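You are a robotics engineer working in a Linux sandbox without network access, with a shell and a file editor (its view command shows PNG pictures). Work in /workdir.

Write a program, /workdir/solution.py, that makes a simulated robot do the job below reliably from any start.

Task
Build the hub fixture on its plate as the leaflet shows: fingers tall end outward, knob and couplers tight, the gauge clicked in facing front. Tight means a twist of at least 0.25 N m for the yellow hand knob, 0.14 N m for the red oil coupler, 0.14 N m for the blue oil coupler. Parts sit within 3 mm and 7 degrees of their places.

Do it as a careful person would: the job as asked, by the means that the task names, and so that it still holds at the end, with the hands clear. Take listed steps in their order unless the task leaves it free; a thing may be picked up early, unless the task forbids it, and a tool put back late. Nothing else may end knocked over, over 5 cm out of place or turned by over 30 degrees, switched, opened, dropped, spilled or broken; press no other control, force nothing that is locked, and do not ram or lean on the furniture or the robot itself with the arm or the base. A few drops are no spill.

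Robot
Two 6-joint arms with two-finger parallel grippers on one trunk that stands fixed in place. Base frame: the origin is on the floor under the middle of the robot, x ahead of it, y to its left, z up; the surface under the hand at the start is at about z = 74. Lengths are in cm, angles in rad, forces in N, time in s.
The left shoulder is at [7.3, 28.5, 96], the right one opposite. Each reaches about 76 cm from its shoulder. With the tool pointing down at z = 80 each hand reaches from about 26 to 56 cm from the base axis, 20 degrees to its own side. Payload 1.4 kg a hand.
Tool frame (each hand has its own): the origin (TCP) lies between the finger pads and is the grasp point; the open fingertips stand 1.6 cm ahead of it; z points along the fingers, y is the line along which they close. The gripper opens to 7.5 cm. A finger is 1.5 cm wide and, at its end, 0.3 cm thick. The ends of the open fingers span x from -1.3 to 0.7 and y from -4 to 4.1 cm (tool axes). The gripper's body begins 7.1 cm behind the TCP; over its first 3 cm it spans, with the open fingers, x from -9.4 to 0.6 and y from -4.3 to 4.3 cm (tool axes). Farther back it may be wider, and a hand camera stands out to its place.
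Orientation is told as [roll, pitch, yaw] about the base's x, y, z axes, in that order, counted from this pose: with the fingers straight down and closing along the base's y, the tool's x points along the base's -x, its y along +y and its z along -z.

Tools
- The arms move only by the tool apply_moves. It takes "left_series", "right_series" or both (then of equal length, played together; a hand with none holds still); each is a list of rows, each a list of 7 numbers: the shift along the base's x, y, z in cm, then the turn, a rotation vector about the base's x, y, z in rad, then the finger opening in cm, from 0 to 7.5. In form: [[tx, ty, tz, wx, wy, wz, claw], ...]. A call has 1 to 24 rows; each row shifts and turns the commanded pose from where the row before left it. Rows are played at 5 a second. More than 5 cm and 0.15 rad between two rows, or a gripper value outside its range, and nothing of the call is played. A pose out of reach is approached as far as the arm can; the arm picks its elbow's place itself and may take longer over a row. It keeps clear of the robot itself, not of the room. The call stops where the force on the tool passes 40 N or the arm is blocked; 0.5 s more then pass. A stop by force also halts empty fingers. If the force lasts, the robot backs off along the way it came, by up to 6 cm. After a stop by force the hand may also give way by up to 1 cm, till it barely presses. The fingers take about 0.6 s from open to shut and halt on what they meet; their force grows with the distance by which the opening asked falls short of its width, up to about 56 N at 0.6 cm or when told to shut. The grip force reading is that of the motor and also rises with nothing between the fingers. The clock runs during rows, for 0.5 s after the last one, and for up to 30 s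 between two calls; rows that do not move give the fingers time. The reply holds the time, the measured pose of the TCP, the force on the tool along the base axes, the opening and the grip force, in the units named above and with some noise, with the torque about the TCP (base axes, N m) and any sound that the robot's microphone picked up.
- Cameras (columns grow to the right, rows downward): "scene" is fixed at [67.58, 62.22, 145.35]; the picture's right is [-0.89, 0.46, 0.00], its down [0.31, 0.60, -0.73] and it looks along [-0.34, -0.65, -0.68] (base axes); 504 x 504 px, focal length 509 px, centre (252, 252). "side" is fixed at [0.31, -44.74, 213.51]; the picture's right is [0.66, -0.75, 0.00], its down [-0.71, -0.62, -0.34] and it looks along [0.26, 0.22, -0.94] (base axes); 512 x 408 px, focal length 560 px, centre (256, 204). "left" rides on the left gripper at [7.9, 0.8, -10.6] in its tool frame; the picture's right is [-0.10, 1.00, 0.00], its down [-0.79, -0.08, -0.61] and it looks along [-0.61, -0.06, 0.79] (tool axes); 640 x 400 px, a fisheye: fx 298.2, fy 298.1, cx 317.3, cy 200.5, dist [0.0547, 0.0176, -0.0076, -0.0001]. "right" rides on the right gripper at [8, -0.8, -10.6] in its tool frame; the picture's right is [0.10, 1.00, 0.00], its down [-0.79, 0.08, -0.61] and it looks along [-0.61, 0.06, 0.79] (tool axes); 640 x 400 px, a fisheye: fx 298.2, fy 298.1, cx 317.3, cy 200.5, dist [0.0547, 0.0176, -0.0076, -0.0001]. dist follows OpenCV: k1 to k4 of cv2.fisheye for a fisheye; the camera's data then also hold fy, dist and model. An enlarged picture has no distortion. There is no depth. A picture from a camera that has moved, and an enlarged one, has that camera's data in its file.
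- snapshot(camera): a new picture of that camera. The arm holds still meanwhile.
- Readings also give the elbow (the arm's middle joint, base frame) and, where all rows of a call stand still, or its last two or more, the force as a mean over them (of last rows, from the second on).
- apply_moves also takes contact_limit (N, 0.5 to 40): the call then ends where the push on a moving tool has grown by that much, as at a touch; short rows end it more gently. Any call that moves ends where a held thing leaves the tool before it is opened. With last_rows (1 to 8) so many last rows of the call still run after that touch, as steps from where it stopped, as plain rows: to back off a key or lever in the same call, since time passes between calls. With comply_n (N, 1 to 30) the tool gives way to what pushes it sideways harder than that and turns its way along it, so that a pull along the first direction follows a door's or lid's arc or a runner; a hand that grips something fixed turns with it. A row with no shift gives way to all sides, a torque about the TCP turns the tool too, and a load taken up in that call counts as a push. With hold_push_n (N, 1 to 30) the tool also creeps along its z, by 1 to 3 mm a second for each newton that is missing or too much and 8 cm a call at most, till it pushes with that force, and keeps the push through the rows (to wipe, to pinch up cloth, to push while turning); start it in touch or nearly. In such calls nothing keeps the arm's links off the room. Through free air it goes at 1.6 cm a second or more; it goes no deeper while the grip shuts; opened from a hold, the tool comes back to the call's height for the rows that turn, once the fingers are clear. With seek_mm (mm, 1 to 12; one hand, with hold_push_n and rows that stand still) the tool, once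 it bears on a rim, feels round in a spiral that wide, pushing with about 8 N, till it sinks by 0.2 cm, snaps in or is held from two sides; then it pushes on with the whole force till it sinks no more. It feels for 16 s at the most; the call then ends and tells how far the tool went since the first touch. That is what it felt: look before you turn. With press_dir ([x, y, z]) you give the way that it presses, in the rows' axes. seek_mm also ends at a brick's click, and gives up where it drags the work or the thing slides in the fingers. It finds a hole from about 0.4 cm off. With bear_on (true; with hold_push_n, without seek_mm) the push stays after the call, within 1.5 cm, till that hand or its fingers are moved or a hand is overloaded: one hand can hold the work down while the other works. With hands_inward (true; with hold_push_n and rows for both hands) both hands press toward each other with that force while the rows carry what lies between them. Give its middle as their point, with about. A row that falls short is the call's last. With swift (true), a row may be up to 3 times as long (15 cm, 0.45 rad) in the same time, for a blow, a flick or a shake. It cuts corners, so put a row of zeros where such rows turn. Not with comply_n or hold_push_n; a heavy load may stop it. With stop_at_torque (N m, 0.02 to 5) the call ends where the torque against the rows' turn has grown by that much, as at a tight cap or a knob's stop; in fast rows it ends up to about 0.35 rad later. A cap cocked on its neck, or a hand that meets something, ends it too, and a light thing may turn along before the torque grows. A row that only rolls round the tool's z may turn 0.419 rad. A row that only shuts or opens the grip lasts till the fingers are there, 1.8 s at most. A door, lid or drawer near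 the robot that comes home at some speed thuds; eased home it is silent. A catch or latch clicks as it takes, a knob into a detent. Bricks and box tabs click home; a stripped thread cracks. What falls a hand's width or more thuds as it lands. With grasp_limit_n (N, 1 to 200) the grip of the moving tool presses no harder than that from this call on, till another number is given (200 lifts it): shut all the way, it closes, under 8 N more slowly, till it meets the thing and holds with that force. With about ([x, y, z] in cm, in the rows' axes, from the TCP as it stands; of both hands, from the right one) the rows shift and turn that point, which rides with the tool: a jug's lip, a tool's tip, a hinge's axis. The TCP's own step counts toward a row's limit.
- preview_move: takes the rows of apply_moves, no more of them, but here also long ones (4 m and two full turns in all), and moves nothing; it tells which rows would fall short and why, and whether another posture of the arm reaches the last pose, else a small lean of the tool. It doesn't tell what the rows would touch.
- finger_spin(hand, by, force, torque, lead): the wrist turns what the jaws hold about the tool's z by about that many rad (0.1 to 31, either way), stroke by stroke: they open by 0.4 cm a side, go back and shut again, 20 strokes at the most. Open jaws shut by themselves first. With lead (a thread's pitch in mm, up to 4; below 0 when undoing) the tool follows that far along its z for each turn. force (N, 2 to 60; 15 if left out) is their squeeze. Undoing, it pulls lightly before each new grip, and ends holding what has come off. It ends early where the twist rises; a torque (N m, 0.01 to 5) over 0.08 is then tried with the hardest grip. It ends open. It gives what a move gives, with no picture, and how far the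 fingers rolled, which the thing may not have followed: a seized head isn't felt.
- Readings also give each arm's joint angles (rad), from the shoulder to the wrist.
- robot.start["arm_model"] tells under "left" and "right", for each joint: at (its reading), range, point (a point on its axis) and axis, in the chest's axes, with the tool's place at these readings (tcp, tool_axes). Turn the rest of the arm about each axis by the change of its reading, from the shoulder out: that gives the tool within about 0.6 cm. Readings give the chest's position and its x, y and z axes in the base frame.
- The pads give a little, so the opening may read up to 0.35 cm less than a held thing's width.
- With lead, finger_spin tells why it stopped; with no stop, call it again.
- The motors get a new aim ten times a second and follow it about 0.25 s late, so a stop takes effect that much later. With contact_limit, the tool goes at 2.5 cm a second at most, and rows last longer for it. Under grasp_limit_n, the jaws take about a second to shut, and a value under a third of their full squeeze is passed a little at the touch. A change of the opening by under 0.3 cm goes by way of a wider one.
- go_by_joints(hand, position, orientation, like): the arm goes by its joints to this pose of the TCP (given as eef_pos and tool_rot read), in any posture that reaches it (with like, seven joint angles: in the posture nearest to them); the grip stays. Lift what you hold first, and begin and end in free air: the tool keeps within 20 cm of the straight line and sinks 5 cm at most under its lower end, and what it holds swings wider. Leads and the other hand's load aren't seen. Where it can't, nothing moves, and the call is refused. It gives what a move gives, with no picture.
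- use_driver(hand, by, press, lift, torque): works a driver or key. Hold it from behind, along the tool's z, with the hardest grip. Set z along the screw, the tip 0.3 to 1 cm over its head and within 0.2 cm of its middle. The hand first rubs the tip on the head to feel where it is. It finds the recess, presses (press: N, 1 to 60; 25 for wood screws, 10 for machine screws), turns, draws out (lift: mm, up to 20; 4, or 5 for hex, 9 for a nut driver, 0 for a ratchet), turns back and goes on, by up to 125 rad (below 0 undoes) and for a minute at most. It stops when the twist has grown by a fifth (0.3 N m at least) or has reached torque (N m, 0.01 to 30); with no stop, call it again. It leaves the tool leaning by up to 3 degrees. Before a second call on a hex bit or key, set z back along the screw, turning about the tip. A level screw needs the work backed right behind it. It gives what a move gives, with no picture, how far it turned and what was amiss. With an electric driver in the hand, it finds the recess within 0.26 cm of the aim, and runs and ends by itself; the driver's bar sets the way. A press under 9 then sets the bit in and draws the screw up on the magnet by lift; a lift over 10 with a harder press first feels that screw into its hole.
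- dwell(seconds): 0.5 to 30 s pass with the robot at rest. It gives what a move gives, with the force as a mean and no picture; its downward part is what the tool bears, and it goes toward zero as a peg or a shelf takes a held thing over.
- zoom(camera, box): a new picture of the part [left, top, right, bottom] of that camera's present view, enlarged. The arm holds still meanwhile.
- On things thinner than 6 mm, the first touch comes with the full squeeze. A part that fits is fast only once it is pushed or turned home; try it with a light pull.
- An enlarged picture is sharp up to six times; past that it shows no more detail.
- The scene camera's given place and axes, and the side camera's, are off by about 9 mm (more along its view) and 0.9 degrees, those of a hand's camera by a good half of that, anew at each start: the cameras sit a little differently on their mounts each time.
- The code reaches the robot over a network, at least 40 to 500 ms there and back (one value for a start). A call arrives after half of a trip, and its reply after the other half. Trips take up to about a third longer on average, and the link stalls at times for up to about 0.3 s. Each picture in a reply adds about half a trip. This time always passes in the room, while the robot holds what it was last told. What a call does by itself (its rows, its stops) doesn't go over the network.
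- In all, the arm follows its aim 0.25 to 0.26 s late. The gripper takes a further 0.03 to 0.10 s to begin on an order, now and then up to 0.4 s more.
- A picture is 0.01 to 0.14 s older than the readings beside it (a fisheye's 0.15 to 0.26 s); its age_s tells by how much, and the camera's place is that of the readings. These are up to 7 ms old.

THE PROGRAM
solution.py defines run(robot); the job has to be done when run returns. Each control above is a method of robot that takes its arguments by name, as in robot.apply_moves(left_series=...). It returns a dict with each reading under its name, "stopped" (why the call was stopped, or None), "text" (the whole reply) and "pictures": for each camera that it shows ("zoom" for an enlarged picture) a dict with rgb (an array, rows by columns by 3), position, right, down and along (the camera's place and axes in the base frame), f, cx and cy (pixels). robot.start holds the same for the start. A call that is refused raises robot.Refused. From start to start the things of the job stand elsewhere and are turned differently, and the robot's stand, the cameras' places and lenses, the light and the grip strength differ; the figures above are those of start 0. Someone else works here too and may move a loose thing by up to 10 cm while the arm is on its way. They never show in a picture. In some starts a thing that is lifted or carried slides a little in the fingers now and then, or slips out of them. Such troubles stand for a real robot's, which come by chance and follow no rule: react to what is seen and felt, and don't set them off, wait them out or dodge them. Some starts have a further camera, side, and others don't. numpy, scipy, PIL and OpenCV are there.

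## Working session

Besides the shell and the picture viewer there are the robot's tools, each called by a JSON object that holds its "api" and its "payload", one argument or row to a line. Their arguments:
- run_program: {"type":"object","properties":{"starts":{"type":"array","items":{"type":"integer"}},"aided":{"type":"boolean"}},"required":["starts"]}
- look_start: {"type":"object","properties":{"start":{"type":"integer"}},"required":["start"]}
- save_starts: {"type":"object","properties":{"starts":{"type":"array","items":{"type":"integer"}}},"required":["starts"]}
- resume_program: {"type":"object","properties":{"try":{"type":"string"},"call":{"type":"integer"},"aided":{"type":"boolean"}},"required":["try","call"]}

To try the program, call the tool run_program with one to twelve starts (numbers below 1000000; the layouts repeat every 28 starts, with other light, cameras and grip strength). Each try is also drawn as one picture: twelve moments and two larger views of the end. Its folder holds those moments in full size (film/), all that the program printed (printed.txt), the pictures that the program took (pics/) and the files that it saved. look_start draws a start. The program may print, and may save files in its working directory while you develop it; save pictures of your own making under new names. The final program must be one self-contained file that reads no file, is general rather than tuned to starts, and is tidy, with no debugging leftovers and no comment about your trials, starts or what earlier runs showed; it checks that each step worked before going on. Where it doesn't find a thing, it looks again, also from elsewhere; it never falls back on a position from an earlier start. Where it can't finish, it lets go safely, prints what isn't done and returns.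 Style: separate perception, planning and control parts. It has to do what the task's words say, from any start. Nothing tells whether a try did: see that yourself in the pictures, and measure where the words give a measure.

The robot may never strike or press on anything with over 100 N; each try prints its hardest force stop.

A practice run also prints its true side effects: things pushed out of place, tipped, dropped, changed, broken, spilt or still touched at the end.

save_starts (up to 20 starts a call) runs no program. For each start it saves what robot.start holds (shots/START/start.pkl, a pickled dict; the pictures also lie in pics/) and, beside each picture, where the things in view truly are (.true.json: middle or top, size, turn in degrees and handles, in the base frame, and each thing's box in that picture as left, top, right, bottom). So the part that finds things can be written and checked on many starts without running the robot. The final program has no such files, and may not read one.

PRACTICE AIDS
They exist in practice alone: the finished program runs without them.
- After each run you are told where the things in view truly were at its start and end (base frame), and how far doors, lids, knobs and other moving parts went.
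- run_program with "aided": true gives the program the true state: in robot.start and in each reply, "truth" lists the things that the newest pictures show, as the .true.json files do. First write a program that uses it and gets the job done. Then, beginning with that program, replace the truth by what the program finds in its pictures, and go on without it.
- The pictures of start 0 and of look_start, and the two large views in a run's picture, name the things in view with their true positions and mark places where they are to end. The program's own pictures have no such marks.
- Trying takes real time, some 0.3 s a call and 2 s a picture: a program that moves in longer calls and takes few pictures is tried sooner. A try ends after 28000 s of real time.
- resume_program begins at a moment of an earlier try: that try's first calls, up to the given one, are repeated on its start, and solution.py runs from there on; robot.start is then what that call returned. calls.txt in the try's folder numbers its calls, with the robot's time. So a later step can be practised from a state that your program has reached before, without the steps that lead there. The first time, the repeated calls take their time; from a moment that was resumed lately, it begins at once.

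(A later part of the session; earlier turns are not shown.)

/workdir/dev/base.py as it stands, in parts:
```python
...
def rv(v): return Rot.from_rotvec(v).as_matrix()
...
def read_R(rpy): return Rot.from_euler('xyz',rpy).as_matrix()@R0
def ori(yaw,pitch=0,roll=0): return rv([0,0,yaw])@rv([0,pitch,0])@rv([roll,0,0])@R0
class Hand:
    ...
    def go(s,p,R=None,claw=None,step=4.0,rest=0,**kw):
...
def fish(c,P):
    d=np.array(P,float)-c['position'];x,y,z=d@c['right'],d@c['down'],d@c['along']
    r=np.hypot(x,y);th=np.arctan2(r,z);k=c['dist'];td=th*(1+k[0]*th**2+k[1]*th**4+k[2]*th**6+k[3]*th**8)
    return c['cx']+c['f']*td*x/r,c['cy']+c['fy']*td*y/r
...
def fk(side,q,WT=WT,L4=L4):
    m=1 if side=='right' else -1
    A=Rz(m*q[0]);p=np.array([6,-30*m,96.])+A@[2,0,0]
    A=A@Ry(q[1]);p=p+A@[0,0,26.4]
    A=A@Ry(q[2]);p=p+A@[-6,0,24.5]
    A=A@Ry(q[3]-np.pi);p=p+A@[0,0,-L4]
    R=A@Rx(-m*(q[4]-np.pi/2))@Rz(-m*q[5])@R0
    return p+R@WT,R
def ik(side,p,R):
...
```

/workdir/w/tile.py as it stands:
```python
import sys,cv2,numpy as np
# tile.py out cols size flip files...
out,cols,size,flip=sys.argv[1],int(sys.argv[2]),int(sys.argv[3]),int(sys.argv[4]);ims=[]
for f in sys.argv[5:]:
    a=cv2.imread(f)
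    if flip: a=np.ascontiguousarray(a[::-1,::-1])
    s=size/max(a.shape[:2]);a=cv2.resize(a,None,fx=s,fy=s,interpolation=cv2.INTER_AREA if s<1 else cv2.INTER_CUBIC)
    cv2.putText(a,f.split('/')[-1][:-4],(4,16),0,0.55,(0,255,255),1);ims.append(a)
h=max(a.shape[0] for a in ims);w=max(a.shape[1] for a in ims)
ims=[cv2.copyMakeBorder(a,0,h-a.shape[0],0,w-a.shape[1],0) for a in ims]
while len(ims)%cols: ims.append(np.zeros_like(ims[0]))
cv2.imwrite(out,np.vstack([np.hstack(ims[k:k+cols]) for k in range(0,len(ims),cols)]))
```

{"api": "run_program", "payload": {
  "starts": [0,2,4,12],
  "aided": true
}}

```text
start 0: the program ran to its end; ended at 144 s after 101 calls; force stops 0; side effects: none; picture: runs/005_start0/film.png
truly, at the start (base frame, cm): steel dowel middle [28.8, 6.6, 75.4], turned -17.0 degrees; brass stop pin middle [45.6, -33.4, 75.8], turned -6.0 degrees; steel dowel middle [22.0, -18.0, 75.4], turned -93.0 degrees; brass stop pin middle [30.8, -23.5, 75.8], turned 180.0 degrees; grey fixture body middle [48.6, 5.1, 75.6], turned -166.0 degrees; rest finger middle [34.0, -31.8, 75.7], turned 1.0 degrees; rest finger middle [33.2, -36.9, 75.7], turned -18.0 degrees; rest finger middle [39.8, -36.3, 75.7], turned 3.0 degrees; rest finger middle [40.5, -43.6, 75.7], turned -32.0 degrees; rest finger middle [55.4, -23.9, 75.7], turned -10.0 degrees; rest finger middle [50.1, -37.9, 75.7], turned -26.0 degrees; rest finger middle [58.2, -37.8, 75.7], turned 16.0 degrees; rest finger middle [49.3, -47.5, 75.7], turned -27.0 degrees; red spring middle [33.0, 10.3, 75.1], turned 8.0 degrees; slotted collet middle [50.1, 30.3, 75.7], turned 132.0 degrees; black spreader cone middle [23.1, -9.5, 75.2], turned -97.0 degrees
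truly, at the end (base frame, cm): steel dowel middle [28.8, 6.6, 75.4], turned -17.0 degrees; brass stop pin middle [45.6, -33.4, 75.8], turned -6.0 degrees; steel dowel middle [22.0, -18.0, 75.4], turned -93.0 degrees; brass stop pin middle [30.8, -23.5, 75.8], turned 180.0 degrees; grey fixture body middle [48.6, 5.1, 75.6], turned -166.0 degrees; rest finger middle [34.0, -31.8, 75.7], turned 1.0 degrees; rest finger middle [33.2, -36.9, 75.7], turned -18.0 degrees; rest finger middle [39.8, -36.3, 75.7], turned 3.0 degrees; rest finger middle [40.5, -43.6, 75.7], turned -32.0 degrees; rest finger middle [55.4, -23.9, 75.7], turned -10.0 degrees; rest finger middle [50.1, -37.9, 75.7], turned -26.0 degrees; rest finger middle [58.2, -37.8, 75.7], turned 16.0 degrees; rest finger middle [49.3, -47.5, 75.7], turned -27.0 degrees; red spring middle [33.0, 10.3, 75.1], turned 8.0 degrees; slotted collet middle [50.1, 30.3, 75.7], turned 132.0 degrees; black spreader cone middle [23.1, -9.5, 75.2], turned -97.0 degrees
-4.68 90.67] err [ 0.28 -0.15  0.3 ] [ 0.9 -0.1  0.5] F [-3.6, -2.7, -1.1] gap 7.53 0.0 None
 cmd [ 30. -42.  96.] err [ 0.93 -0.34 -0.09] [ -3.8  -7.1 -37.5] F [1.9, -1.1, 0.0] gap 7.53 0.2 None
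 cmd [47.76 -0.16 92.41] err [0.15 0.34 0.24] [-0.3 -0.5  0.8] F [-3.8, 2.5, -1.0] gap 7.51 0.1 None
 cmd [28.6   4.62 90.57] err [ 0.16 -0.17 -0.46] [0.  0.5 0.8] F [1.0, -1.7, -0.1] gap 7.51 0.0 None
 cmd [25.04 -2.61 88.91] err [-0.05 -0.1   0.1 ] [-0.5  0.2 -0.5] F [0.3, 2.8, -1.2] gap 7.51 0.2 None
 cmd [34.53 -4.55 89.21] err [-0.11 -0.27  0.24] [-0.2 -0.2  0.2] F [-2.1, 2.7, -0.2] gap 7.51 0.1 None
 cmd [32.08 -8.43 94.72] err [ 0.02 -0.27 -0.49] [ 1.   0.3 -0.9] F [1.3, -2.8, 0.5] gap 7.51 0.1 None
 cmd [38.06 -6.66 92.71] err [-0.1  -0.29  0.32] [-0.5 -0.5 -1.1] F [-1.8, 1.6, -0.6] gap 7.51 0.1 None
 cmd [29.85 13.33 94.15] err [ 0.26 -0.5   0.04] [-0.2  0.5 -0.3] F [0.5, -2.3, 0.8] gap 7.51 0.1 None
 cmd [38.93 -3.59 89.48] err [0.48 0.1  0.48] [-0.2 -0.6  0.7] F [-1.7, 2.5, -0.6] gap 7.51 0.1 None
 cmd [ 33.27 -11.3   93.41] err [ 0.48 -0.16  0.41] [-0.5  0.  -0.4] F [-0.2, 1.4, -0.8] gap 7.51 0.0 None
 cmd [40.43  1.   91.43] err [ 0.22 -0.33 -0.41] [0.8 0.7 0.2] F [1.8, -2.0, 0.4] gap 7.51 0.0 None
 cmd [25.88  1.86 96.02] err [ 0.35  0.01 -0.67] [1.1 0.3 0.3] F [0.2, 0.3, -0.2] gap 7.51 0.0 None
 cmd [47.33 11.56 96.21] err [-0.24 -0.07  0.3 ] [ 0.5 -0.2 -0.6] F [-1.1, 0.1, -0.5] gap 7.51 0.0 None
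 cmd [34.69 12.82 92.85] err [ 0.31 -0.25 -0.1 ] [ 0.4  0.5 -0.4] F [1.6, -0.9, 0.5] gap 7.51 0.1 None
 cmd [25.65  6.77 94.21] err [0.4  0.02 0.18] [ 0.  -0.3 -0.6] F [-0.9, 1.4, -0.4] gap 7.51 0.0 None
 cmd [38.02  9.15 89.11] err [ 0.09 -0.16  0.33] [ 0.3 -0.4 -0.2] F [-2.5, 0.1, -0.6] gap 7.51 0.1 None
 cmd [36.92  5.62 93.  ] err [ 0.09 -0.09  0.35] [-0.5 -0.2 -0.6] F [-2.3, 1.2, -0.9] gap 7.51 0.0 None
 cmd [29.95  5.62 88.87] err [ 0.24 -0.09 -0.07] [0.5 0.4 0.5] F [1.8, -1.9, -0.5] gap 7.51 0.1 None
 cmd [49.97  9.08 94.26] err [ 0.17 -0.09  0.42] [ 0.3 -0.7 -0.9] F [-3.2, 0.6, -1.0] gap 7.51 0.0 None
 cmd [44.84  7.99 93.82] err [ 0.36 -0.03 -0.35] [-0.   0.3 -0.5] F [2.3, -1.1, 0.7] gap 7.51 0.1 None
 cmd [ 36.14 -10.34  91.33] err [ 0.32 -0.23  0.63] [-0.7 -0.1  0.6] F [-1.9, 1.8, 0.3] gap 7.51 0.0 None
 cmd [25.55 -1.32 90.54] err [-0.03 -0.32 -0.17] [ 0.9  0.2 -0.6] F [0.8, -2.1, 1.4] gap 7.51 0.0 None
 cmd [36.95 -4.1  91.91] err [-0.11 -0.11  0.35] [ 0.1 -0.6  0.3] F [-4.0, 2.9, -1.1] gap 7.51 0.0 None
end 1797870902.9023383 124.104008436203

start 2: the program ran to its end; ended at 151 s after 101 calls; force stops 0; side effects: none; picture: runs/005_start2/film.png
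truly, at the start (base frame, cm): steel dowel middle [44.7, 27.8, 75.4], turned -58.0 degrees; brass stop pin middle [57.2, -22.0, 75.8], turned 54.0 degrees; steel dowel middle [41.7, 12.5, 75.4], turned -115.0 degrees; brass stop pin middle [38.7, -34.1, 75.8], turned 176.0 degrees; grey fixture body middle [56.2, 13.6, 75.6], turned -56.0 degrees; rest finger middle [57.0, -30.2, 75.7], turned -6.0 degrees; rest finger middle [44.8, -34.7, 75.7], turned -36.0 degrees; rest finger middle [39.1, -40.6, 75.7], turned 6.0 degrees; rest finger middle [41.6, -46.7, 75.7], turned 9.0 degrees; rest finger middle [49.5, -27.1, 75.7], turned 11.0 degrees; rest finger middle [55.5, -35.1, 75.7], turned -10.0 degrees; rest finger middle [61.1, -26.8, 75.7], turned 19.0 degrees; rest finger middle [60.8, -40.7, 75.7], turned -18.0 degrees; red spring middle [36.1, -1.7, 75.1], turned -121.0 degrees; slotted collet middle [36.4, 9.5, 75.7], turned -81.0 degrees; black spreader cone middle [52.6, 36.0, 75.2], turned 93.0 degrees
truly, at the end (base frame, cm): steel dowel middle [44.7, 27.8, 75.4], turned -58.0 degrees; brass stop pin middle [57.2, -22.0, 75.8], turned 54.0 degrees; steel dowel middle [41.7, 12.5, 75.4], turned -115.0 degrees; brass stop pin middle [38.7, -34.1, 75.8], turned 176.0 degrees; grey fixture body middle [56.2, 13.6, 75.6], turned -56.0 degrees; rest finger middle [57.0, -30.2, 75.7], turned -6.0 degrees; rest finger middle [44.8, -34.7, 75.7], turned -36.0 degrees; rest finger middle [39.1, -40.6, 75.7], turned 6.0 degrees; rest finger middle [41.6, -46.7, 75.7], turned 9.0 degrees; rest finger middle [49.5, -27.1, 75.7], turned 11.0 degrees; rest finger middle [55.5, -35.1, 75.7], turned -10.0 degrees; rest finger middle [61.1, -26.8, 75.7], turned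 19.0 degrees; rest finger middle [60.8, -40.7, 75.7], turned -18.0 degrees; red spring middle [36.1, -1.7, 75.1], turned -121.0 degrees; slotted collet middle [36.4, 9.5, 75.7], turned -81.0 degrees; black spreader cone middle [52.6, 36.0, 75.2], turned 93.0 degrees
.0 None
 cmd [ 36.97 -25.63  95.51] err [ 0.05  0.48 -0.17] [0.4 0.2 0.1] F [0.6, 1.3, 1.1] gap 7.48 0.1 None
 cmd [ 30. -42.  96.] err [-0.1   0.3   0.04] [-0.   0.5  0.2] F [0.3, 0.5, 0.1] gap 7.48 0.1 None
 cmd [30.56 -7.29 93.23] err [-0.39  0.21  0.27] [-0.6  0.3 -0.1] F [-0.4, 2.2, -0.2] gap 7.51 0.1 None
 cmd [41.85 12.35 95.4 ] err [-0.01 -0.02 -0.23] [0.5 0.2 0.5] F [0.8, -0.6, -0.4] gap 7.51 0.0 None
 cmd [45.04 -1.19 90.75] err [-0.14  0.21  0.39] [-0.4  0.  -0.4] F [-1.8, 2.1, 0.1] gap 7.51 0.0 None
 cmd [41.9   9.73 93.69] err [ 0.01 -0.07  0.46] [ 0.1 -0.5  0.1] F [-2.9, 0.5, -1.1] gap 7.51 0.1 None
 cmd [40.01 16.89 91.18] err [-0.04 -0.27 -0.19] [-0.3  0.6 -0.8] F [1.7, -2.0, 0.6] gap 7.51 0.0 None
 cmd [54.64 10.72 93.54] err [0.2  0.24 0.62] [-0.2 -0.8  1. ] F [-4.7, 1.8, -2.4] gap 7.51 0.0 None
 cmd [47.01  5.97 90.69] err [-0.    0.04 -0.5 ] [ 0.2  0.9 -0.7] F [2.0, -0.6, 0.2] gap 7.51 0.1 None
 cmd [38.81  9.7  95.61] err [ 0.02  0.07 -0.79] [0.6 0.9 0.4] F [-1.0, 0.4, -0.7] gap 7.51 0.0 None
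 cmd [45.51 19.79 94.32] err [ 0.04 -0.15 -0.1 ] [-0.   0.7 -0.9] F [2.3, -0.6, 0.4] gap 7.51 0.1 None
 cmd [31.6  -6.98 90.09] err [ 0.02 -0.13  0.49] [-0.2 -0.8 -0.6] F [-1.1, 3.5, 0.2] gap 7.51 0.0 None
 cmd [27.39  2.11 89.79] err [ 0.24 -0.3  -0.21] [-0.  -0.2  0.3] F [2.1, -1.4, 0.0] gap 7.51 0.0 None
 cmd [41.34  9.54 90.19] err [-0.44  0.05 -0.11] [ 0.2  0.6 -0.9] F [-0.6, 1.7, 0.4] gap 7.51 0.1 None
 cmd [29.77 -3.23 91.13] err [0.15 0.05 0.15] [-0.4  0.2 -0.6] F [-1.7, 2.9, -0.7] gap 7.51 0.0 None
 cmd [38.   11.12 96.45] err [0.05 0.15 0.13] [-0.1 -0.4  0.5] F [-0.9, 0.8, -1.8] gap 7.51 0.1 None
 cmd [48.48 14.39 88.49] err [-0.21  0.22 -0.04] [0.1 0.4 0.4] F [-2.4, 0.2, -0.7] gap 7.51 0.0 None
 cmd [31.48  7.98 94.17] err [ 0.5  -0.17 -0.08] [-0.5 -0.  -0.4] F [1.4, -2.1, -0.5] gap 7.51 0.0 None
 cmd [38.32  5.18 93.43] err [0.   0.04 0.25] [-0.8 -0.1 -0.6] F [-2.9, 2.2, -0.9] gap 7.51 0.2 None
 cmd [27.11  2.63 88.94] err [0.4  0.12 0.29] [-0.1 -0.4  0.8] F [0.2, -0.2, 0.2] gap 7.51 0.0 None
 cmd [49.07 15.85 95.52] err [0.09 0.17 0.53] [ 0.3 -0.8 -0.3] F [-5.9, 0.8, -2.2] gap 7.51 0.1 None
 cmd [43.43  5.36 93.32] err [ 0.43 -0.14  0.74] [-0.9 -1.2 -0.2] F [1.0, -0.1, 0.2] gap 7.51 0.0 None
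 cmd [35.73  8.94 93.99] err [ 0.39 -0.05 -0.28] [-0.3  0.9  0.8] F [2.3, -1.4, -0.9] gap 7.51 0.1 None
 cmd [37.96  3.7  90.82] err [0.02 0.04 0.25] [-0.4 -0.4 -0.5] F [-2.1, 1.1, -1.0] gap 7.51 0.1 None
end 1797870905.0228443 128.85822796821594

start 4: the program ran to its end; ended at 140 s after 101 calls; force stops 0; side effects: none; picture: runs/005_start4/film.png
truly, at the start (base frame, cm): steel dowel middle [31.8, 4.0, 75.4], turned -31.0 degrees; brass stop pin middle [34.7, 23.0, 75.8], turned 113.0 degrees; steel dowel middle [41.7, -14.6, 75.4], turned 122.0 degrees; brass stop pin middle [36.1, 27.1, 75.8], turned -161.0 degrees; grey fixture body middle [60.8, 20.5, 75.6], turned 89.0 degrees; rest finger middle [46.1, -15.7, 75.7], turned 22.0 degrees; rest finger middle [47.7, -24.7, 75.7], turned 2.0 degrees; rest finger middle [57.9, -15.1, 75.7], turned 41.0 degrees; rest finger middle [61.4, -30.6, 75.7], turned 44.0 degrees; rest finger middle [51.0, -17.6, 75.7], turned 20.0 degrees; rest finger middle [64.2, -25.4, 75.7], turned -6.0 degrees; rest finger middle [67.3, -18.5, 75.7], turned 35.0 degrees; rest finger middle [48.4, -30.0, 75.7], turned -27.0 degrees; red spring middle [49.4, 17.7, 75.1], turned 147.0 degrees; slotted collet middle [61.6, 34.6, 75.7], turned 160.0 degrees; black spreader cone middle [39.9, 38.2, 75.2], turned -112.0 degrees
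truly, at the end (base frame, cm): steel dowel middle [31.8, 4.0, 75.4], turned -31.0 degrees; brass stop pin middle [34.7, 23.0, 75.8], turned 113.0 degrees; steel dowel middle [41.7, -14.6, 75.4], turned 122.0 degrees; brass stop pin middle [36.1, 27.1, 75.8], turned -161.0 degrees; grey fixture body middle [60.8, 20.5, 75.6], turned 89.0 degrees; rest finger middle [46.1, -15.7, 75.7], turned 22.0 degrees; rest finger middle [47.7, -24.7, 75.7], turned 2.0 degrees; rest finger middle [57.9, -15.1, 75.7], turned 41.0 degrees; rest finger middle [61.4, -30.6, 75.7], turned 44.0 degrees; rest finger middle [51.0, -17.6, 75.7], turned 20.0 degrees; rest finger middle [64.2, -25.4, 75.7], turned -6.0 degrees; rest finger middle [67.3, -18.5, 75.7], turned 35.0 degrees; rest finger middle [48.4, -30.0, 75.7], turned -27.0 degrees; red spring middle [49.4, 17.7, 75.1], turned 147.0 degrees; slotted collet middle [61.6, 34.6, 75.7], turned 160.0 degrees; black spreader cone middle [39.9, 38.2, 75.2], turned -112.0 degrees
82] err [-0.27 -0.14 -0.28] [-0.  -0.3  0. ] F [-1.8, 0.5, -1.4] gap 7.5 0.0 None
 cmd [ 30. -42.  96.] err [-0.48 -0.24 -0.3 ] [-0.8 -0.1 -0. ] F [-2.7, 1.4, -1.0] gap 7.5 0.0 None
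 cmd [28.96 23.46 93.2 ] err [-0.1  -0.05 -0.08] [-0.4  0.4 -0.2] F [1.2, 0.3, 0.3] gap 7.51 0.0 None
 cmd [34.27  9.59 89.04] err [-0.26  0.15 -0.07] [-0.5  0.2 -0.3] F [-2.4, 1.0, -0.5] gap 7.51 0.1 None
 cmd [35.55 -2.74 91.82] err [-0.03  0.52  0.08] [-0.  -0.   0.7] F [-0.7, 3.1, -0.8] gap 7.51 0.1 None
 cmd [34.22 -2.37 93.46] err [-0.11  0.09  0.14] [ 0.1 -0.7 -0.8] F [-1.4, 3.8, -0.8] gap 7.51 0.0 None
 cmd [26.14 11.59 93.15] err [ 0.1  -0.22 -0.41] [-0.2  0.2  0.6] F [1.5, -1.4, 0.3] gap 7.51 0.0 None
 cmd [47.08 26.63 92.44] err [-0.4   0.07  0.05] [ 0.8  0.2 -0.2] F [-2.4, -0.3, -0.7] gap 7.51 0.1 None
 cmd [35.13  4.56 91.68] err [-0.13  0.06  0.28] [-0.6  0.1  0.6] F [-2.2, 2.3, -0.4] gap 7.51 0.1 None
 cmd [35.38 15.4  90.41] err [-0.1  -0.43 -0.34] [-0.1  0.6 -0.8] F [0.7, -0.6, -0.1] gap 7.51 0.0 None
 cmd [33.51 11.34 95.64] err [-0.04  0.16  0.16] [ 0.2 -0.3  0.5] F [-1.8, 1.3, -1.1] gap 7.51 0.0 None
 cmd [51.96 11.77 93.37] err [ 0.13 -0.23  0.77] [ 0.2 -0.9 -0.5] F [-0.8, -1.3, 2.0] gap 7.51 0.0 None
 cmd [45.49  2.44 92.9 ] err [ 0.19  0.4  -0.62] [ 0.8  0.2 -0.3] F [3.0, -0.6, 0.8] gap 7.51 0.0 None
 cmd [58.98 26.14 90.99] err [-0.01 -0.01  0.24] [ 0.5 -0.8  0.2] F [-4.9, -0.1, -0.7] gap 7.51 0.1 None
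 cmd [39.56 19.36 91.53] err [ 0.23 -0.16 -0.1 ] [-0.2  0.1 -0.3] F [2.3, -1.2, 0.8] gap 7.51 0.0 None
 cmd [36.29 -9.42 91.58] err [-0.12  0.13  0.48] [-0.4  0.5 -0.3] F [-2.6, 4.4, -1.0] gap 7.51 0.1 None
 cmd [49.77 11.47 89.32] err [-0.25 -0.19  0.46] [-0.6 -0.3 -0. ] F [-4.0, 2.1, -1.0] gap 7.51 0.1 None
 cmd [30.02  7.23 90.13] err [ 0.33 -0.16  0.02] [-0.6  0.3 -0.5] F [0.6, -0.4, -0.4] gap 7.51 0.1 None
 cmd [53.   27.79 91.71] err [-0.18 -0.24  0.79] [ 0.4 -0.5  0.3] F [-3.0, -0.6, -0.9] gap 7.51 0.1 None
 cmd [33.5   8.74 95.28] err [-0.44  0.14 -0.06] [-0.2  0.4 -0.4] F [-1.4, 3.2, -0.8] gap 7.51 0.0 None
 cmd [25.89 -3.57 95.82] err [-0.01  0.23  0.16] [0.4 0.  1. ] F [0.7, 0.1, 0.6] gap 7.51 0.0 None
 cmd [40.78  5.74 88.47] err [-0.55  0.02  0.47] [-0.6 -0.   0.1] F [-3.2, 1.8, -0.5] gap 7.51 0.0 None
 cmd [27.    3.68 93.64] err [-0.    0.15 -0.09] [ 0.2  0.6 -0.6] F [1.3, -2.1, 0.0] gap 7.51 0.0 None
 cmd [31.32 26.92 91.42] err [0.23 0.13 0.45] [ 0.9 -1.  -0.6] F [-0.4, 0.0, 0.5] gap 7.51 0.2 None
end 1797870902.5009267 124.85780954360962

start 12: the program ran to its end; ended at 140 s after 101 calls; force stops 0; side effects: none; picture: runs/005_start12/film.png
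truly, at the start (base frame, cm): steel dowel middle [34.5, 17.1, 75.4], turned 89.0 degrees; brass stop pin middle [38.8, -32.5, 75.8], turned 100.0 degrees; steel dowel middle [43.6, 8.6, 75.4], turned 6.0 degrees; brass stop pin middle [37.4, -9.5, 75.8], turned 52.0 degrees; grey fixture body middle [55.9, 10.4, 75.6], turned 102.0 degrees; rest finger middle [36.7, -17.3, 75.7], turned 18.0 degrees; rest finger middle [45.7, -26.2, 75.7], turned -1.0 degrees; rest finger middle [38.4, -41.6, 75.7], turned -18.0 degrees; rest finger middle [37.2, -46.4, 75.7], turned 22.0 degrees; rest finger middle [39.3, -23.7, 75.7], turned -6.0 degrees; rest finger middle [59.8, -26.3, 75.7], turned -37.0 degrees; rest finger middle [62.1, -30.9, 75.7], turned -30.0 degrees; rest finger middle [48.1, -33.7, 75.7], turned -18.0 degrees; red spring middle [44.9, 37.9, 75.1], turned -44.0 degrees; slotted collet middle [32.0, 12.5, 75.7], turned -87.0 degrees; black spreader cone middle [34.0, 25.4, 75.2], turned 25.0 degrees
truly, at the end (base frame, cm): steel dowel middle [34.5, 17.1, 75.4], turned 89.0 degrees; brass stop pin middle [38.8, -32.5, 75.8], turned 100.0 degrees; steel dowel middle [43.6, 8.6, 75.4], turned 6.0 degrees; brass stop pin middle [37.4, -9.5, 75.8], turned 52.0 degrees; grey fixture body middle [55.9, 10.4, 75.6], turned 102.0 degrees; rest finger middle [36.7, -17.3, 75.7], turned 18.0 degrees; rest finger middle [45.7, -26.2, 75.7], turned -1.0 degrees; rest finger middle [38.4, -41.6, 75.7], turned -18.0 degrees; rest finger middle [37.2, -46.4, 75.7], turned 22.0 degrees; rest finger middle [39.3, -23.7, 75.7], turned -6.0 degrees; rest finger middle [59.8, -26.3, 75.7], turned -37.0 degrees; rest finger middle [62.1, -30.9, 75.7], turned -30.0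 degrees; rest finger middle [48.1, -33.7, 75.7], turned -18.0 degrees; red spring middle [44.9, 37.9, 75.1], turned -44.0 degrees; slotted collet middle [32.0, 12.5, 75.7], turned -87.0 degrees; black spreader cone middle [34.0, 25.4, 75.2], turned 25.0 degrees
 -25.09  89.33] err [-0.01  0.19  0.38] [-0.6 -0.2 -0. ] F [-3.0, 1.4, -0.3] gap 7.51 0.1 None
 cmd [ 30. -42.  96.] err [0.63 0.25 0.  ] [ 0.3 -0.3 -0.1] F [0.4, 0.8, 0.1] gap 7.51 0.1 None
 cmd [32.39 17.83 93.66] err [-0.68  0.46 -0.24] [-0.2  0.9 -0.3] F [-2.3, 1.5, -0.5] gap 7.51 0.1 None
 cmd [26.92  0.9  94.98] err [-0.2   0.72 -0.33] [1.  0.3 0.8] F [-1.0, 2.5, -1.2] gap 7.51 0.1 None
 cmd [36.38  8.25 91.95] err [-0.26 -0.15  0.06] [-0.4 -0.1 -0.6] F [-2.8, 0.8, -1.9] gap 7.51 0.1 None
 cmd [31.27  0.73 94.44] err [-0.36  0.05  0.17] [-0.7 -0.1 -0.4] F [-1.9, 2.3, 0.1] gap 7.51 0.0 None
 cmd [43.68 13.84 89.  ] err [-0.34  0.07  0.01] [0.3 0.  0.2] F [-2.8, 0.9, -0.8] gap 7.51 0.0 None
 cmd [39.17  1.45 94.14] err [-0.26 -0.07  0.22] [-0.3  0.1 -0.4] F [-1.8, 1.7, -1.0] gap 7.51 0.0 None
 cmd [30.68 -0.91 89.69] err [-0.12  0.04  0.2 ] [-0.4 -0.1  0.8] F [-1.0, 1.7, 0.0] gap 7.51 0.0 None
 cmd [32.91 -8.34 88.28] err [-0.06  0.06 -0.49] [ 0.6  1.1 -0.6] F [2.1, -1.9, -0.1] gap 7.51 0.0 None
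 cmd [27.71 15.04 96.36] err [-0.01 -0.41  0.18] [-0.6  0.2 -0.5] F [1.1, -0.3, -0.1] gap 7.51 0.0 None
 cmd [46.92  8.81 90.79] err [-0.36 -0.14  0.28] [-0.  -0.2  0.2] F [-3.5, 1.5, -1.4] gap 7.51 0.0 None
 cmd [32.67  1.77 96.53] err [ 0.35  0.38 -0.87] [1.1 0.4 0.3] F [1.2, -0.2, 0.1] gap 7.51 0.1 None
 cmd [41.   -2.47 91.93] err [-0.44  0.1   0.09] [0.6 0.2 0.3] F [-3.0, 0.9, -0.9] gap 7.51 0.1 None
 cmd [50.48  9.57 93.93] err [-0.2   0.1   0.48] [ 0.5 -0.5  0.3] F [-2.7, 0.7, -0.9] gap 7.51 0.0 None
 cmd [31.56 -3.21 90.47] err [-0.16  0.01  0.25] [-0.6  0.3  0. ] F [-3.2, 6.3, -1.6] gap 7.51 0.1 None
 cmd [29.58 11.05 90.45] err [ 0.02  0.05 -0.04] [ 0.8  0.4 -0.7] F [1.6, -1.2, 0.4] gap 7.51 0.0 None
 cmd [49.23 19.19 93.65] err [-0.18  0.04  0.35] [0.4 0.2 0.5] F [-1.5, -0.5, -0.5] gap 7.51 0.1 None
 cmd [48.56 14.07 93.45] err [ 0.03 -0.08  0.38] [-0.4 -0.6 -0.2] F [-2.6, 1.0, -1.3] gap 7.51 0.2 None
 cmd [25.17 -2.71 94.36] err [0.02 0.18 0.2 ] [-0.6  0.4  0. ] F [-1.0, 1.1, -0.5] gap 7.51 0.1 None
 cmd [39.46 10.92 94.05] err [-0.27  0.08  0.31] [ 0.2 -0.6  0.1] F [-3.3, 1.7, -1.5] gap 7.51 0.2 None
 cmd [37.78 -5.44 92.21] err [-0.09  0.15  0.44] [-0.5  0.2 -0.3] F [-1.3, 0.9, -0.5] gap 7.51 0.1 None
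 cmd [28.39  4.66 91.21] err [ 0.08 -0.09 -0.11] [ 0.5 -0.2 -0.5] F [2.1, -1.9, -0.9] gap 7.51 0.0 None
 cmd [41.19 -0.27 94.6 ] err [-0.21  0.01  0.72] [-0.9 -0.   0.2] F [-2.7, 2.7, -1.4] gap 7.51 0.1 None
end 1797870902.4883735 125.00621843338013
```

```bash
cd /workdir; python3 w/tile.py w/a.png 3 640 0 $(ls runs/005_start0/pics/*zoom.png | head -10) runs/004_start0/pics/003_right.png runs/004_start0/pics/004_zoom.png
```

```text
(no output)
```

View /workdir/w/a.png

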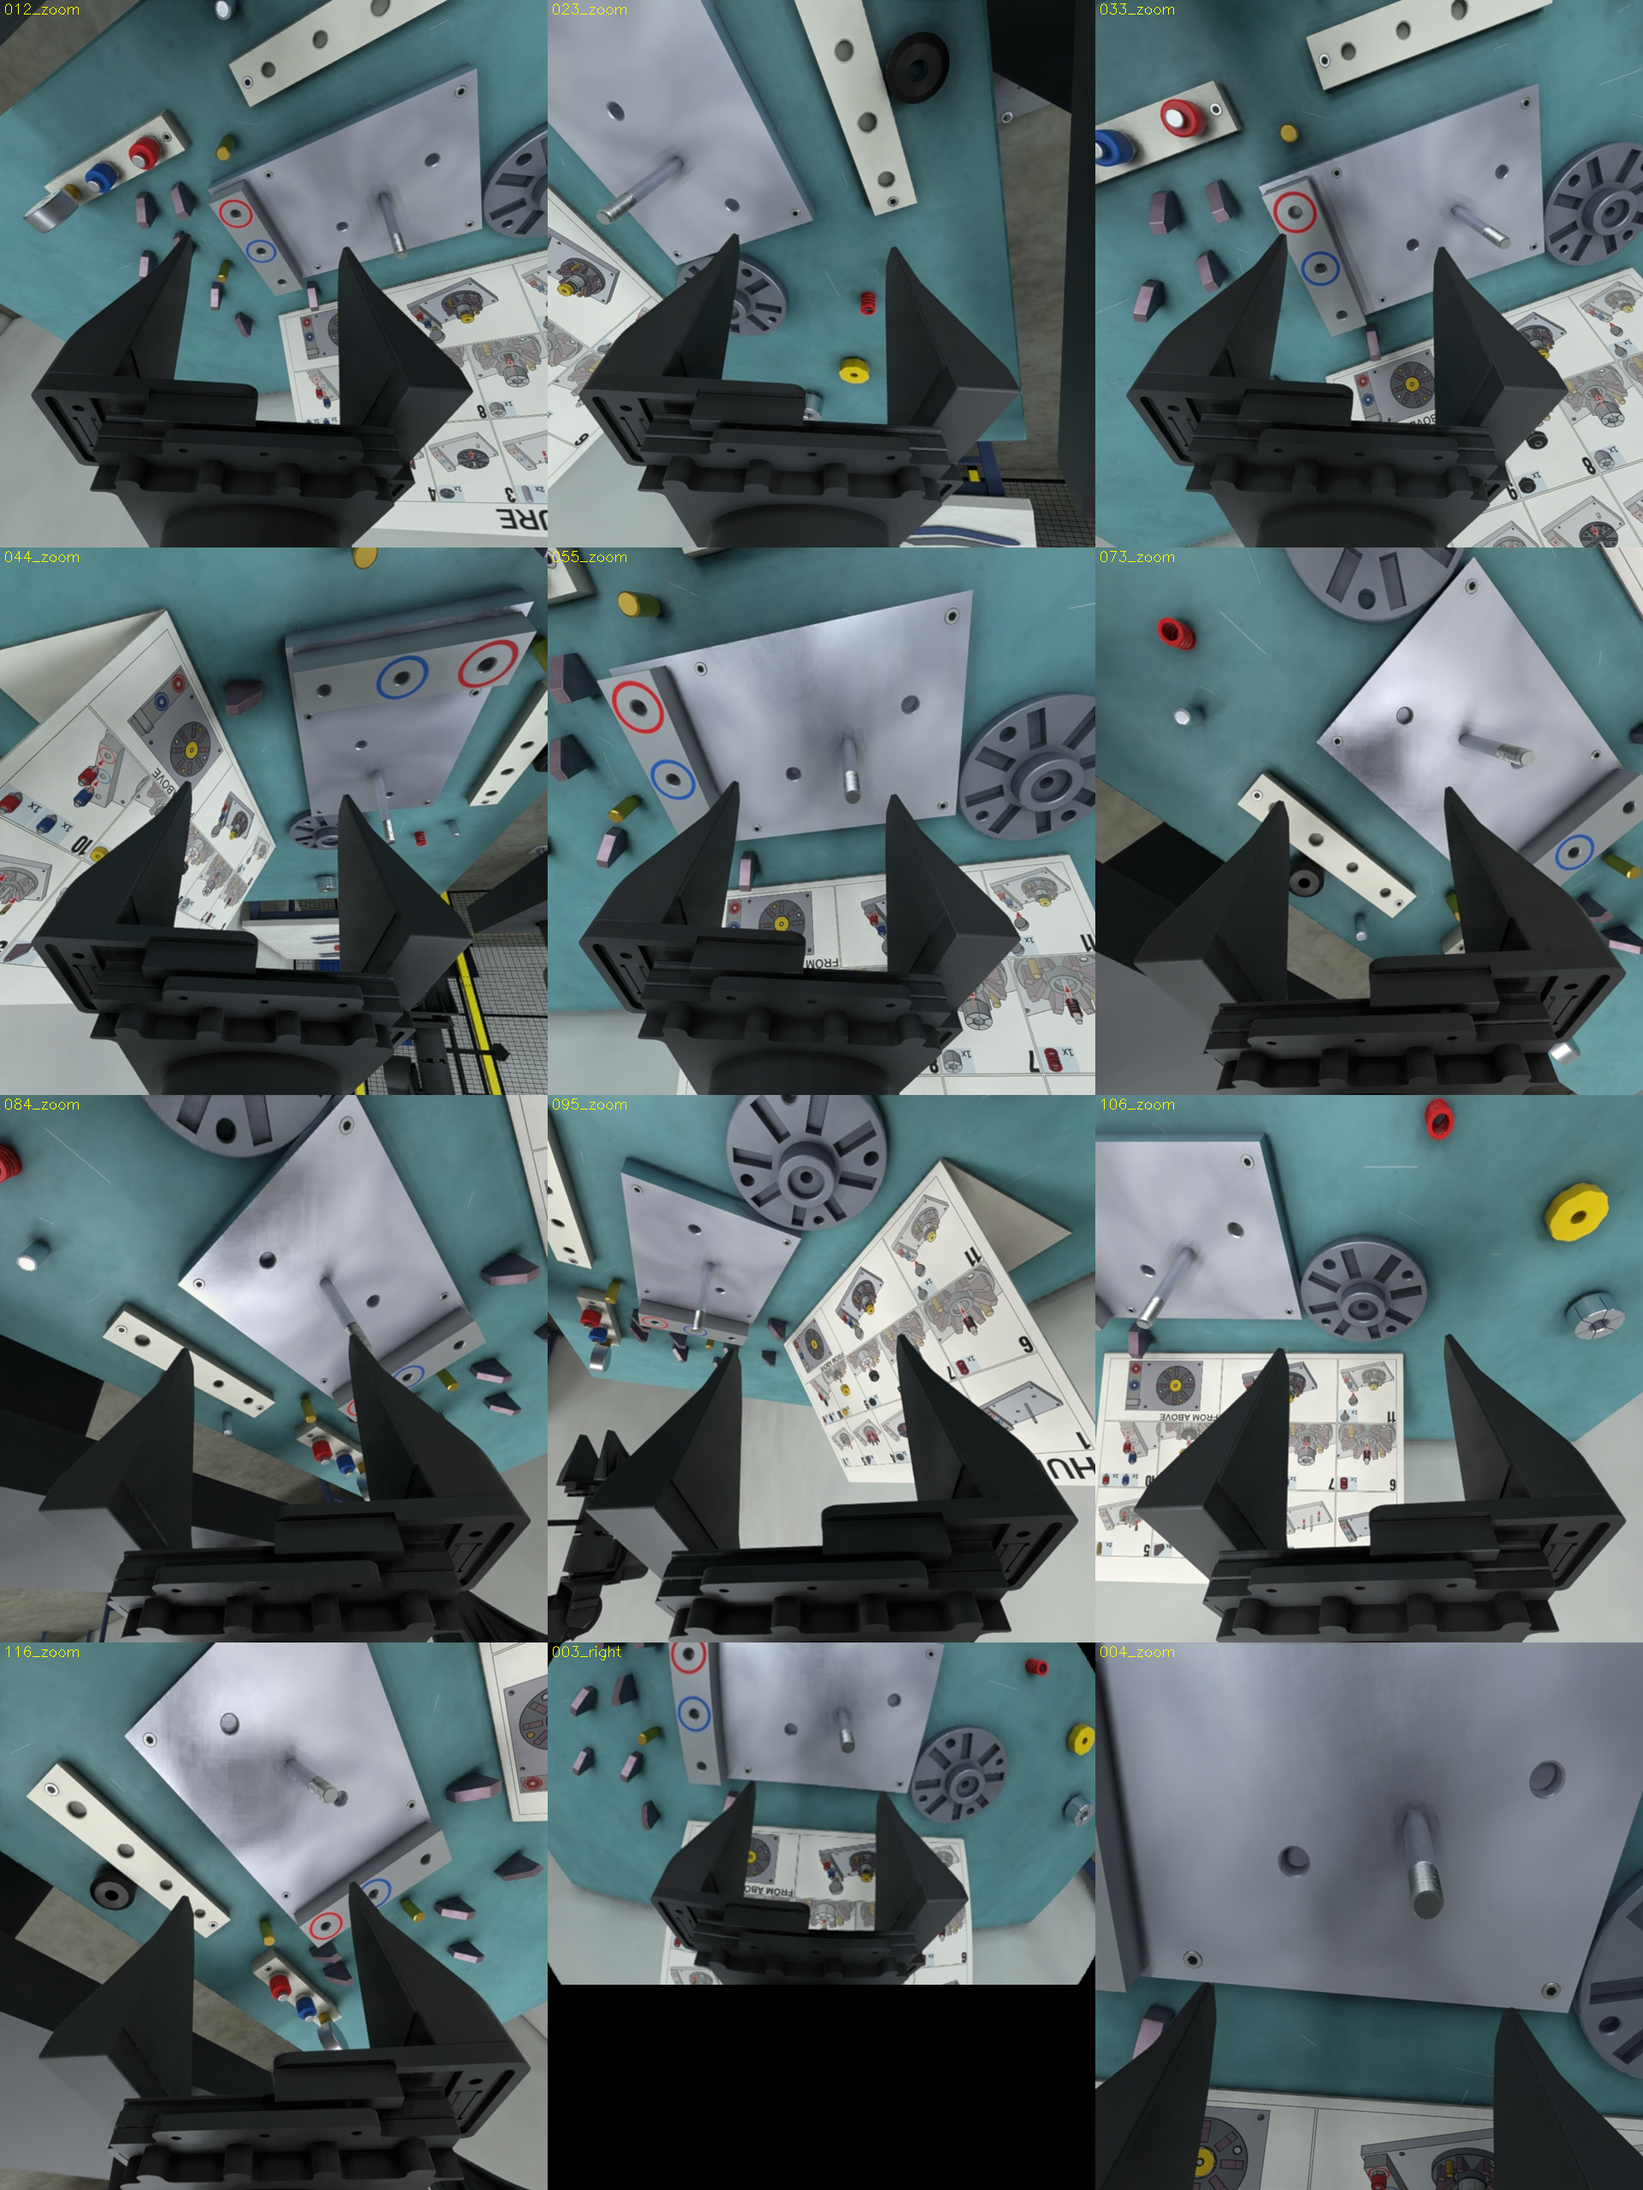

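```bash
cd /workdir; cat > w/ba0.py <<'E'
import sys,json;sys.path.insert(0,'dev')
from base import *
from scipy.optimize import least_squares
O={'012':((0,0),dict(C_nl=(481,68),C_fl=(487,232),S_nl=(465,92),S_fl=(476,226),S_nr=(271,176),S_fr=(321,270),D_l=(436,160),D_r=(345,229),T=(405,256),PR=(238,215),PB=(263,253),PG=(285,285),C_nr=(210,193))),
'033':((1106,0),dict(C_nl=(1553,86),C_fl=(1559,256),S_nl=(1540,104),S_fl=(1548,249),S_nr=(1349,174),S_fr=(1395,302),D_l=(1516,173),D_r=(1426,247),T=(1519,245),PR=(1308,213),PB=(1333,270),PG=(1355,317),C_nr=(1270,188),M_nl=(1320,179),M_fl=(1377,331),M_fr=(1347,340))),
'044':((0,553),dict(PR=(492,670),PB=(406,684),PG=(327,697),S_fr=(311,723),S_nr=(480,700),D_r=(364,752),D_l=(393,801),T=(394,849),S_fl=(317,818),S_nl=(430,812),M_fr=(291,675),M_fl=(301,722),M_nr=(541,637))),
'055':((553,553),dict(C_nl=(982,597),C_fl=(966,822),S_nl=(961,622),S_fl=(952,813),S_nr=(707,675),S_fr=(765,837),D_l=(919,711),D_r=(801,781),T=(861,804),PR=(645,714),PB=(680,787),M_nl=(657,674),M_nr=(604,686),C_nr=(615,673))),
'073':((1106,553),dict(C_fl=(1490,563),C_nl=(1330,749),S_fl=(1486,591),S_nl=(1350,748),S_fr=(1611,762),D_l=(1418,722),T=(1542,764),PB=(1590,860),PG=(1637,806))),
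'084':((0,1106),dict(C_nl=(180,1298),S_nl=(201,1296),S_fl=(350,1136),S_fr=(448,1309),S_nr=(336,1394),D_l=(269,1272),D_r=(376,1314),PB=(412,1390),PG=(463,1358))),
'116':((0,1659),dict(C_nl=(126,1753),S_nl=(151,1757),S_nr=(289,1914),S_fr=(411,1834),D_l=(231,1740),T=(333,1813),PR=(329,1946),PB=(377,1911),PG=(431,1864)))}
names=sorted({n for _,d in O.values() for n in d});cams={k:json.load(open(f'runs/005_start0/pics/{k}_zoom.json')) for k in O}
def res(x):
    P=x[:3*len(names)].reshape(-1,3);C=x[3*len(names):].reshape(-1,6);r=[]
    for (k,(o,d)),e in zip(O.items(),C):
        c=cams[k];R=rv(e[3:])@np.array([c['right'],c['down'],c['along']]).T;p=c['position']+e[:3]
        for n,uv in d.items():
            v=R.T@(P[names.index(n)]-p);r+=list(v[:2]/v[2]*c['f']+[c['cx'],c['cy']]-(np.array(uv)-o)*640/553)
        r+=list(e[:3]/1.0)+list(e[3:]/0.05)
    return np.array(r)
x=np.r_[np.tile([44,-12,76.],len(names)),np.zeros(6*len(O))]
r=least_squares(res,x,loss='soft_l1');P=dict(zip(names,r.x[:3*len(names)].reshape(-1,3)));print(np.sqrt(np.mean(r.fun**2)))
for k,e in zip(O,r.x[3*len(names):].reshape(-1,6)): print(k,e[:3].round(2),np.degrees(e[3:]).round(1))
ex=P['S_fl']-P['S_nl']+P['S_fr']-P['S_nr'];ey=P['S_fl']-P['S_fr']+P['S_nl']-P['S_nr'];ez=np.cross(ex,ey);ez/=np.linalg.norm(ez);ey/=np.linalg.norm(ey);ex=np.cross(ey,ez);o=(P['D_l']+P['D_r'])/2
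print(o,ex,ez)
for n in names: print(n,(np.array([ex,ey,ez])@(P[n]-o)).round(2))
E
python3 w/ba0.py
```

```text
1.6862101323645051
012 [ 0.02  0.05 -0.17] [-2.3  1.7 -0.1]
033 [0.31 0.12 0.22] [-1.4  1.9  1. ]
044 [ 0.33 -0.04 -0.09] [-0.7  2.4  0.5]
055 [-0.04  0.32  0.2 ] [-2.4  1.   0.2]
073 [-0.75 -0.53 -0.07] [ 2.5 -3.1 -1.5]
084 [0.3  0.13 0.01] [ 2.5 -2.  -1.3]
116 [-0.29 -0.1  -0.09] [ 2.4 -3.  -1.1]
[ 42.5332008  -10.40407367  75.00957678] [0.99974349 0.01972509 0.01113031] [-1.11218697e-02 -5.37740164e-04  9.99938006e-01]
C_fl [8.46 9.04 0.57]
C_nl [-8.6   9.07  0.19]
C_nr [ -8.53 -17.26   0.07]
D_l [-2.15  5.17 -0.08]
D_r [ 2.15 -5.17  0.08]
M_fl [  8.22 -12.92   3.02]
M_fr [  8.63 -16.57   1.98]
M_nl [ -8.14 -12.68   2.43]
M_nr [ -8.07 -16.75   2.43]
PB [  0.04 -14.75   2.52]
PG [  6.01 -14.51   2.37]
PR [ -5.87 -14.78   2.47]
S_fl [7.46 7.97 0.17]
S_fr [  7.37 -10.11   0.16]
S_nl [-7.44  7.88  0.16]
S_nr [ -7.35 -10.23   0.17]
T [-0.03 -0.13  9.46]
```

```bash
cd /workdir; cat > dev/e3.py <<'E'
def run(robot):
    L=Hand(robot,'left');H=Hand(robot,'right');log=[]
    L.go([28,40,96],ori(0))
    H.go([44,-12,92],ori(0.3,-0.2));H.go([44,-15,86],ori(0.3,-0.2))
    def rec(tag,l=None):
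        l=l or H.last
        log.append((tag,l['t'],H.p,H.R,np.array(l['right_eef_pos']),read_R(l['right_tool_rot']),np.delete(l['right_joint angles'],2),l['right_ft_force'],l['right_wrist_torque']))
    rec('start')
    for s in (0.5,0.5,1,2,4): rec('dwell',robot.dwell(seconds=s))
    q=ik('right',H.p,H.R)[0]
    for j in range(6):
        for d in [1]*6+[-1]*12+[1]*6:
            q[j]+=d*(0.003 if j<3 else 0.006);H.go(*fk('right',q));rec(f'j{j}')
    for s in (0.5,1,2): rec('dwell',robot.dwell(seconds=s))
    rng=np.random.default_rng(0)
    p0,Ra=H.p.copy(),H.R.copy()
    for k in range(24):
        H.go(p0+rng.uniform(-1,1,3)*(2 if k%2 else 0.5),rv(rng.uniform(-1,1,3)*0.05)@Ra);rec('rand');rec('rand2',robot.dwell(seconds=0.5))
    pickle.dump(log,open('log.pkl','wb'))
E
cat dev/base.py dev/e3.py > solution.py
```

```text
(no output)
```

{"api": "run_program", "payload": {
  "starts": [0,2]
}}

```text
start 0: the program ran to its end; ended at 180 s after 203 calls; force stops 0; side effects: none; picture: runs/006_start0/film.png
truly, at the start (base frame, cm): steel dowel middle [28.8, 6.6, 75.4], turned -17.0 degrees; brass stop pin middle [45.6, -33.4, 75.8], turned -6.0 degrees; steel dowel middle [22.0, -18.0, 75.4], turned -93.0 degrees; brass stop pin middle [30.8, -23.5, 75.8], turned 180.0 degrees; grey fixture body middle [48.6, 5.1, 75.6], turned -166.0 degrees; rest finger middle [34.0, -31.8, 75.7], turned 1.0 degrees; rest finger middle [33.2, -36.9, 75.7], turned -18.0 degrees; rest finger middle [39.8, -36.3, 75.7], turned 3.0 degrees; rest finger middle [40.5, -43.6, 75.7], turned -32.0 degrees; rest finger middle [55.4, -23.9, 75.7], turned -10.0 degrees; rest finger middle [50.1, -37.9, 75.7], turned -26.0 degrees; rest finger middle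 [58.2, -37.8, 75.7], turned 16.0 degrees; rest finger middle [49.3, -47.5, 75.7], turned -27.0 degrees; red spring middle [33.0, 10.3, 75.1], turned 8.0 degrees; slotted collet middle [50.1, 30.3, 75.7], turned 132.0 degrees; black spreader cone middle [23.1, -9.5, 75.2], turned -97.0 degrees
truly, at the end (base frame, cm): steel dowel middle [28.8, 6.6, 75.4], turned -17.0 degrees; brass stop pin middle [45.6, -33.4, 75.8], turned -6.0 degrees; steel dowel middle [22.0, -18.0, 75.4], turned -93.0 degrees; brass stop pin middle [30.8, -23.5, 75.8], turned 180.0 degrees; grey fixture body middle [48.6, 5.1, 75.6], turned -166.0 degrees; rest finger middle [34.0, -31.8, 75.7], turned 1.0 degrees; rest finger middle [33.2, -36.9, 75.7], turned -18.0 degrees; rest finger middle [39.8, -36.3, 75.7], turned 3.0 degrees; rest finger middle [40.5, -43.6, 75.7], turned -32.0 degrees; rest finger middle [55.4, -23.9, 75.7], turned -10.0 degrees; rest finger middle [50.1, -37.9, 75.7], turned -26.0 degrees; rest finger middle [58.2, -37.8, 75.7], turned 16.0 degrees; rest finger middle [49.3, -47.5, 75.7], turned -27.0 degrees; red spring middle [33.0, 10.3, 75.1], turned 8.0 degrees; slotted collet middle [50.1, 30.3, 75.7], turned 132.0 degrees; black spreader cone middle [23.1, -9.5, 75.2], turned -97.0 degrees

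start 2: the program ran to its end; ended at 195 s after 203 calls; force stops 0; side effects: none; picture: runs/006_start2/film.png
truly, at the start (base frame, cm): steel dowel middle [44.7, 27.8, 75.4], turned -58.0 degrees; brass stop pin middle [57.2, -22.0, 75.8], turned 54.0 degrees; steel dowel middle [41.7, 12.5, 75.4], turned -115.0 degrees; brass stop pin middle [38.7, -34.1, 75.8], turned 176.0 degrees; grey fixture body middle [56.2, 13.6, 75.6], turned -56.0 degrees; rest finger middle [57.0, -30.2, 75.7], turned -6.0 degrees; rest finger middle [44.8, -34.7, 75.7], turned -36.0 degrees; rest finger middle [39.1, -40.6, 75.7], turned 6.0 degrees; rest finger middle [41.6, -46.7, 75.7], turned 9.0 degrees; rest finger middle [49.5, -27.1, 75.7], turned 11.0 degrees; rest finger middle [55.5, -35.1, 75.7], turned -10.0 degrees; rest finger middle [61.1, -26.8, 75.7], turned 19.0 degrees; rest finger middle [60.8, -40.7, 75.7], turned -18.0 degrees; red spring middle [36.1, -1.7, 75.1], turned -121.0 degrees; slotted collet middle [36.4, 9.5, 75.7], turned -81.0 degrees; black spreader cone middle [52.6, 36.0, 75.2], turned 93.0 degrees
truly, at the end (base frame, cm): steel dowel middle [44.7, 27.8, 75.4], turned -58.0 degrees; brass stop pin middle [57.2, -22.0, 75.8], turned 54.0 degrees; steel dowel middle [41.7, 12.5, 75.4], turned -115.0 degrees; brass stop pin middle [38.7, -34.1, 75.8], turned 176.0 degrees; grey fixture body middle [56.2, 13.6, 75.6], turned -56.0 degrees; rest finger middle [57.0, -30.2, 75.7], turned -6.0 degrees; rest finger middle [44.8, -34.7, 75.7], turned -36.0 degrees; rest finger middle [39.1, -40.6, 75.7], turned 6.0 degrees; rest finger middle [41.6, -46.7, 75.7], turned 9.0 degrees; rest finger middle [49.5, -27.1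, 75.7], turned 11.0 degrees; rest finger middle [55.5, -35.1, 75.7], turned -10.0 degrees; rest finger middle [61.1, -26.8, 75.7], turned 19.0 degrees; rest finger middle [60.8, -40.7, 75.7], turned -18.0 degrees; red spring middle [36.1, -1.7, 75.1], turned -121.0 degrees; slotted collet middle [36.4, 9.5, 75.7], turned -81.0 degrees; black spreader cone middle [52.6, 36.0, 75.2], turned 93.0 degrees
```

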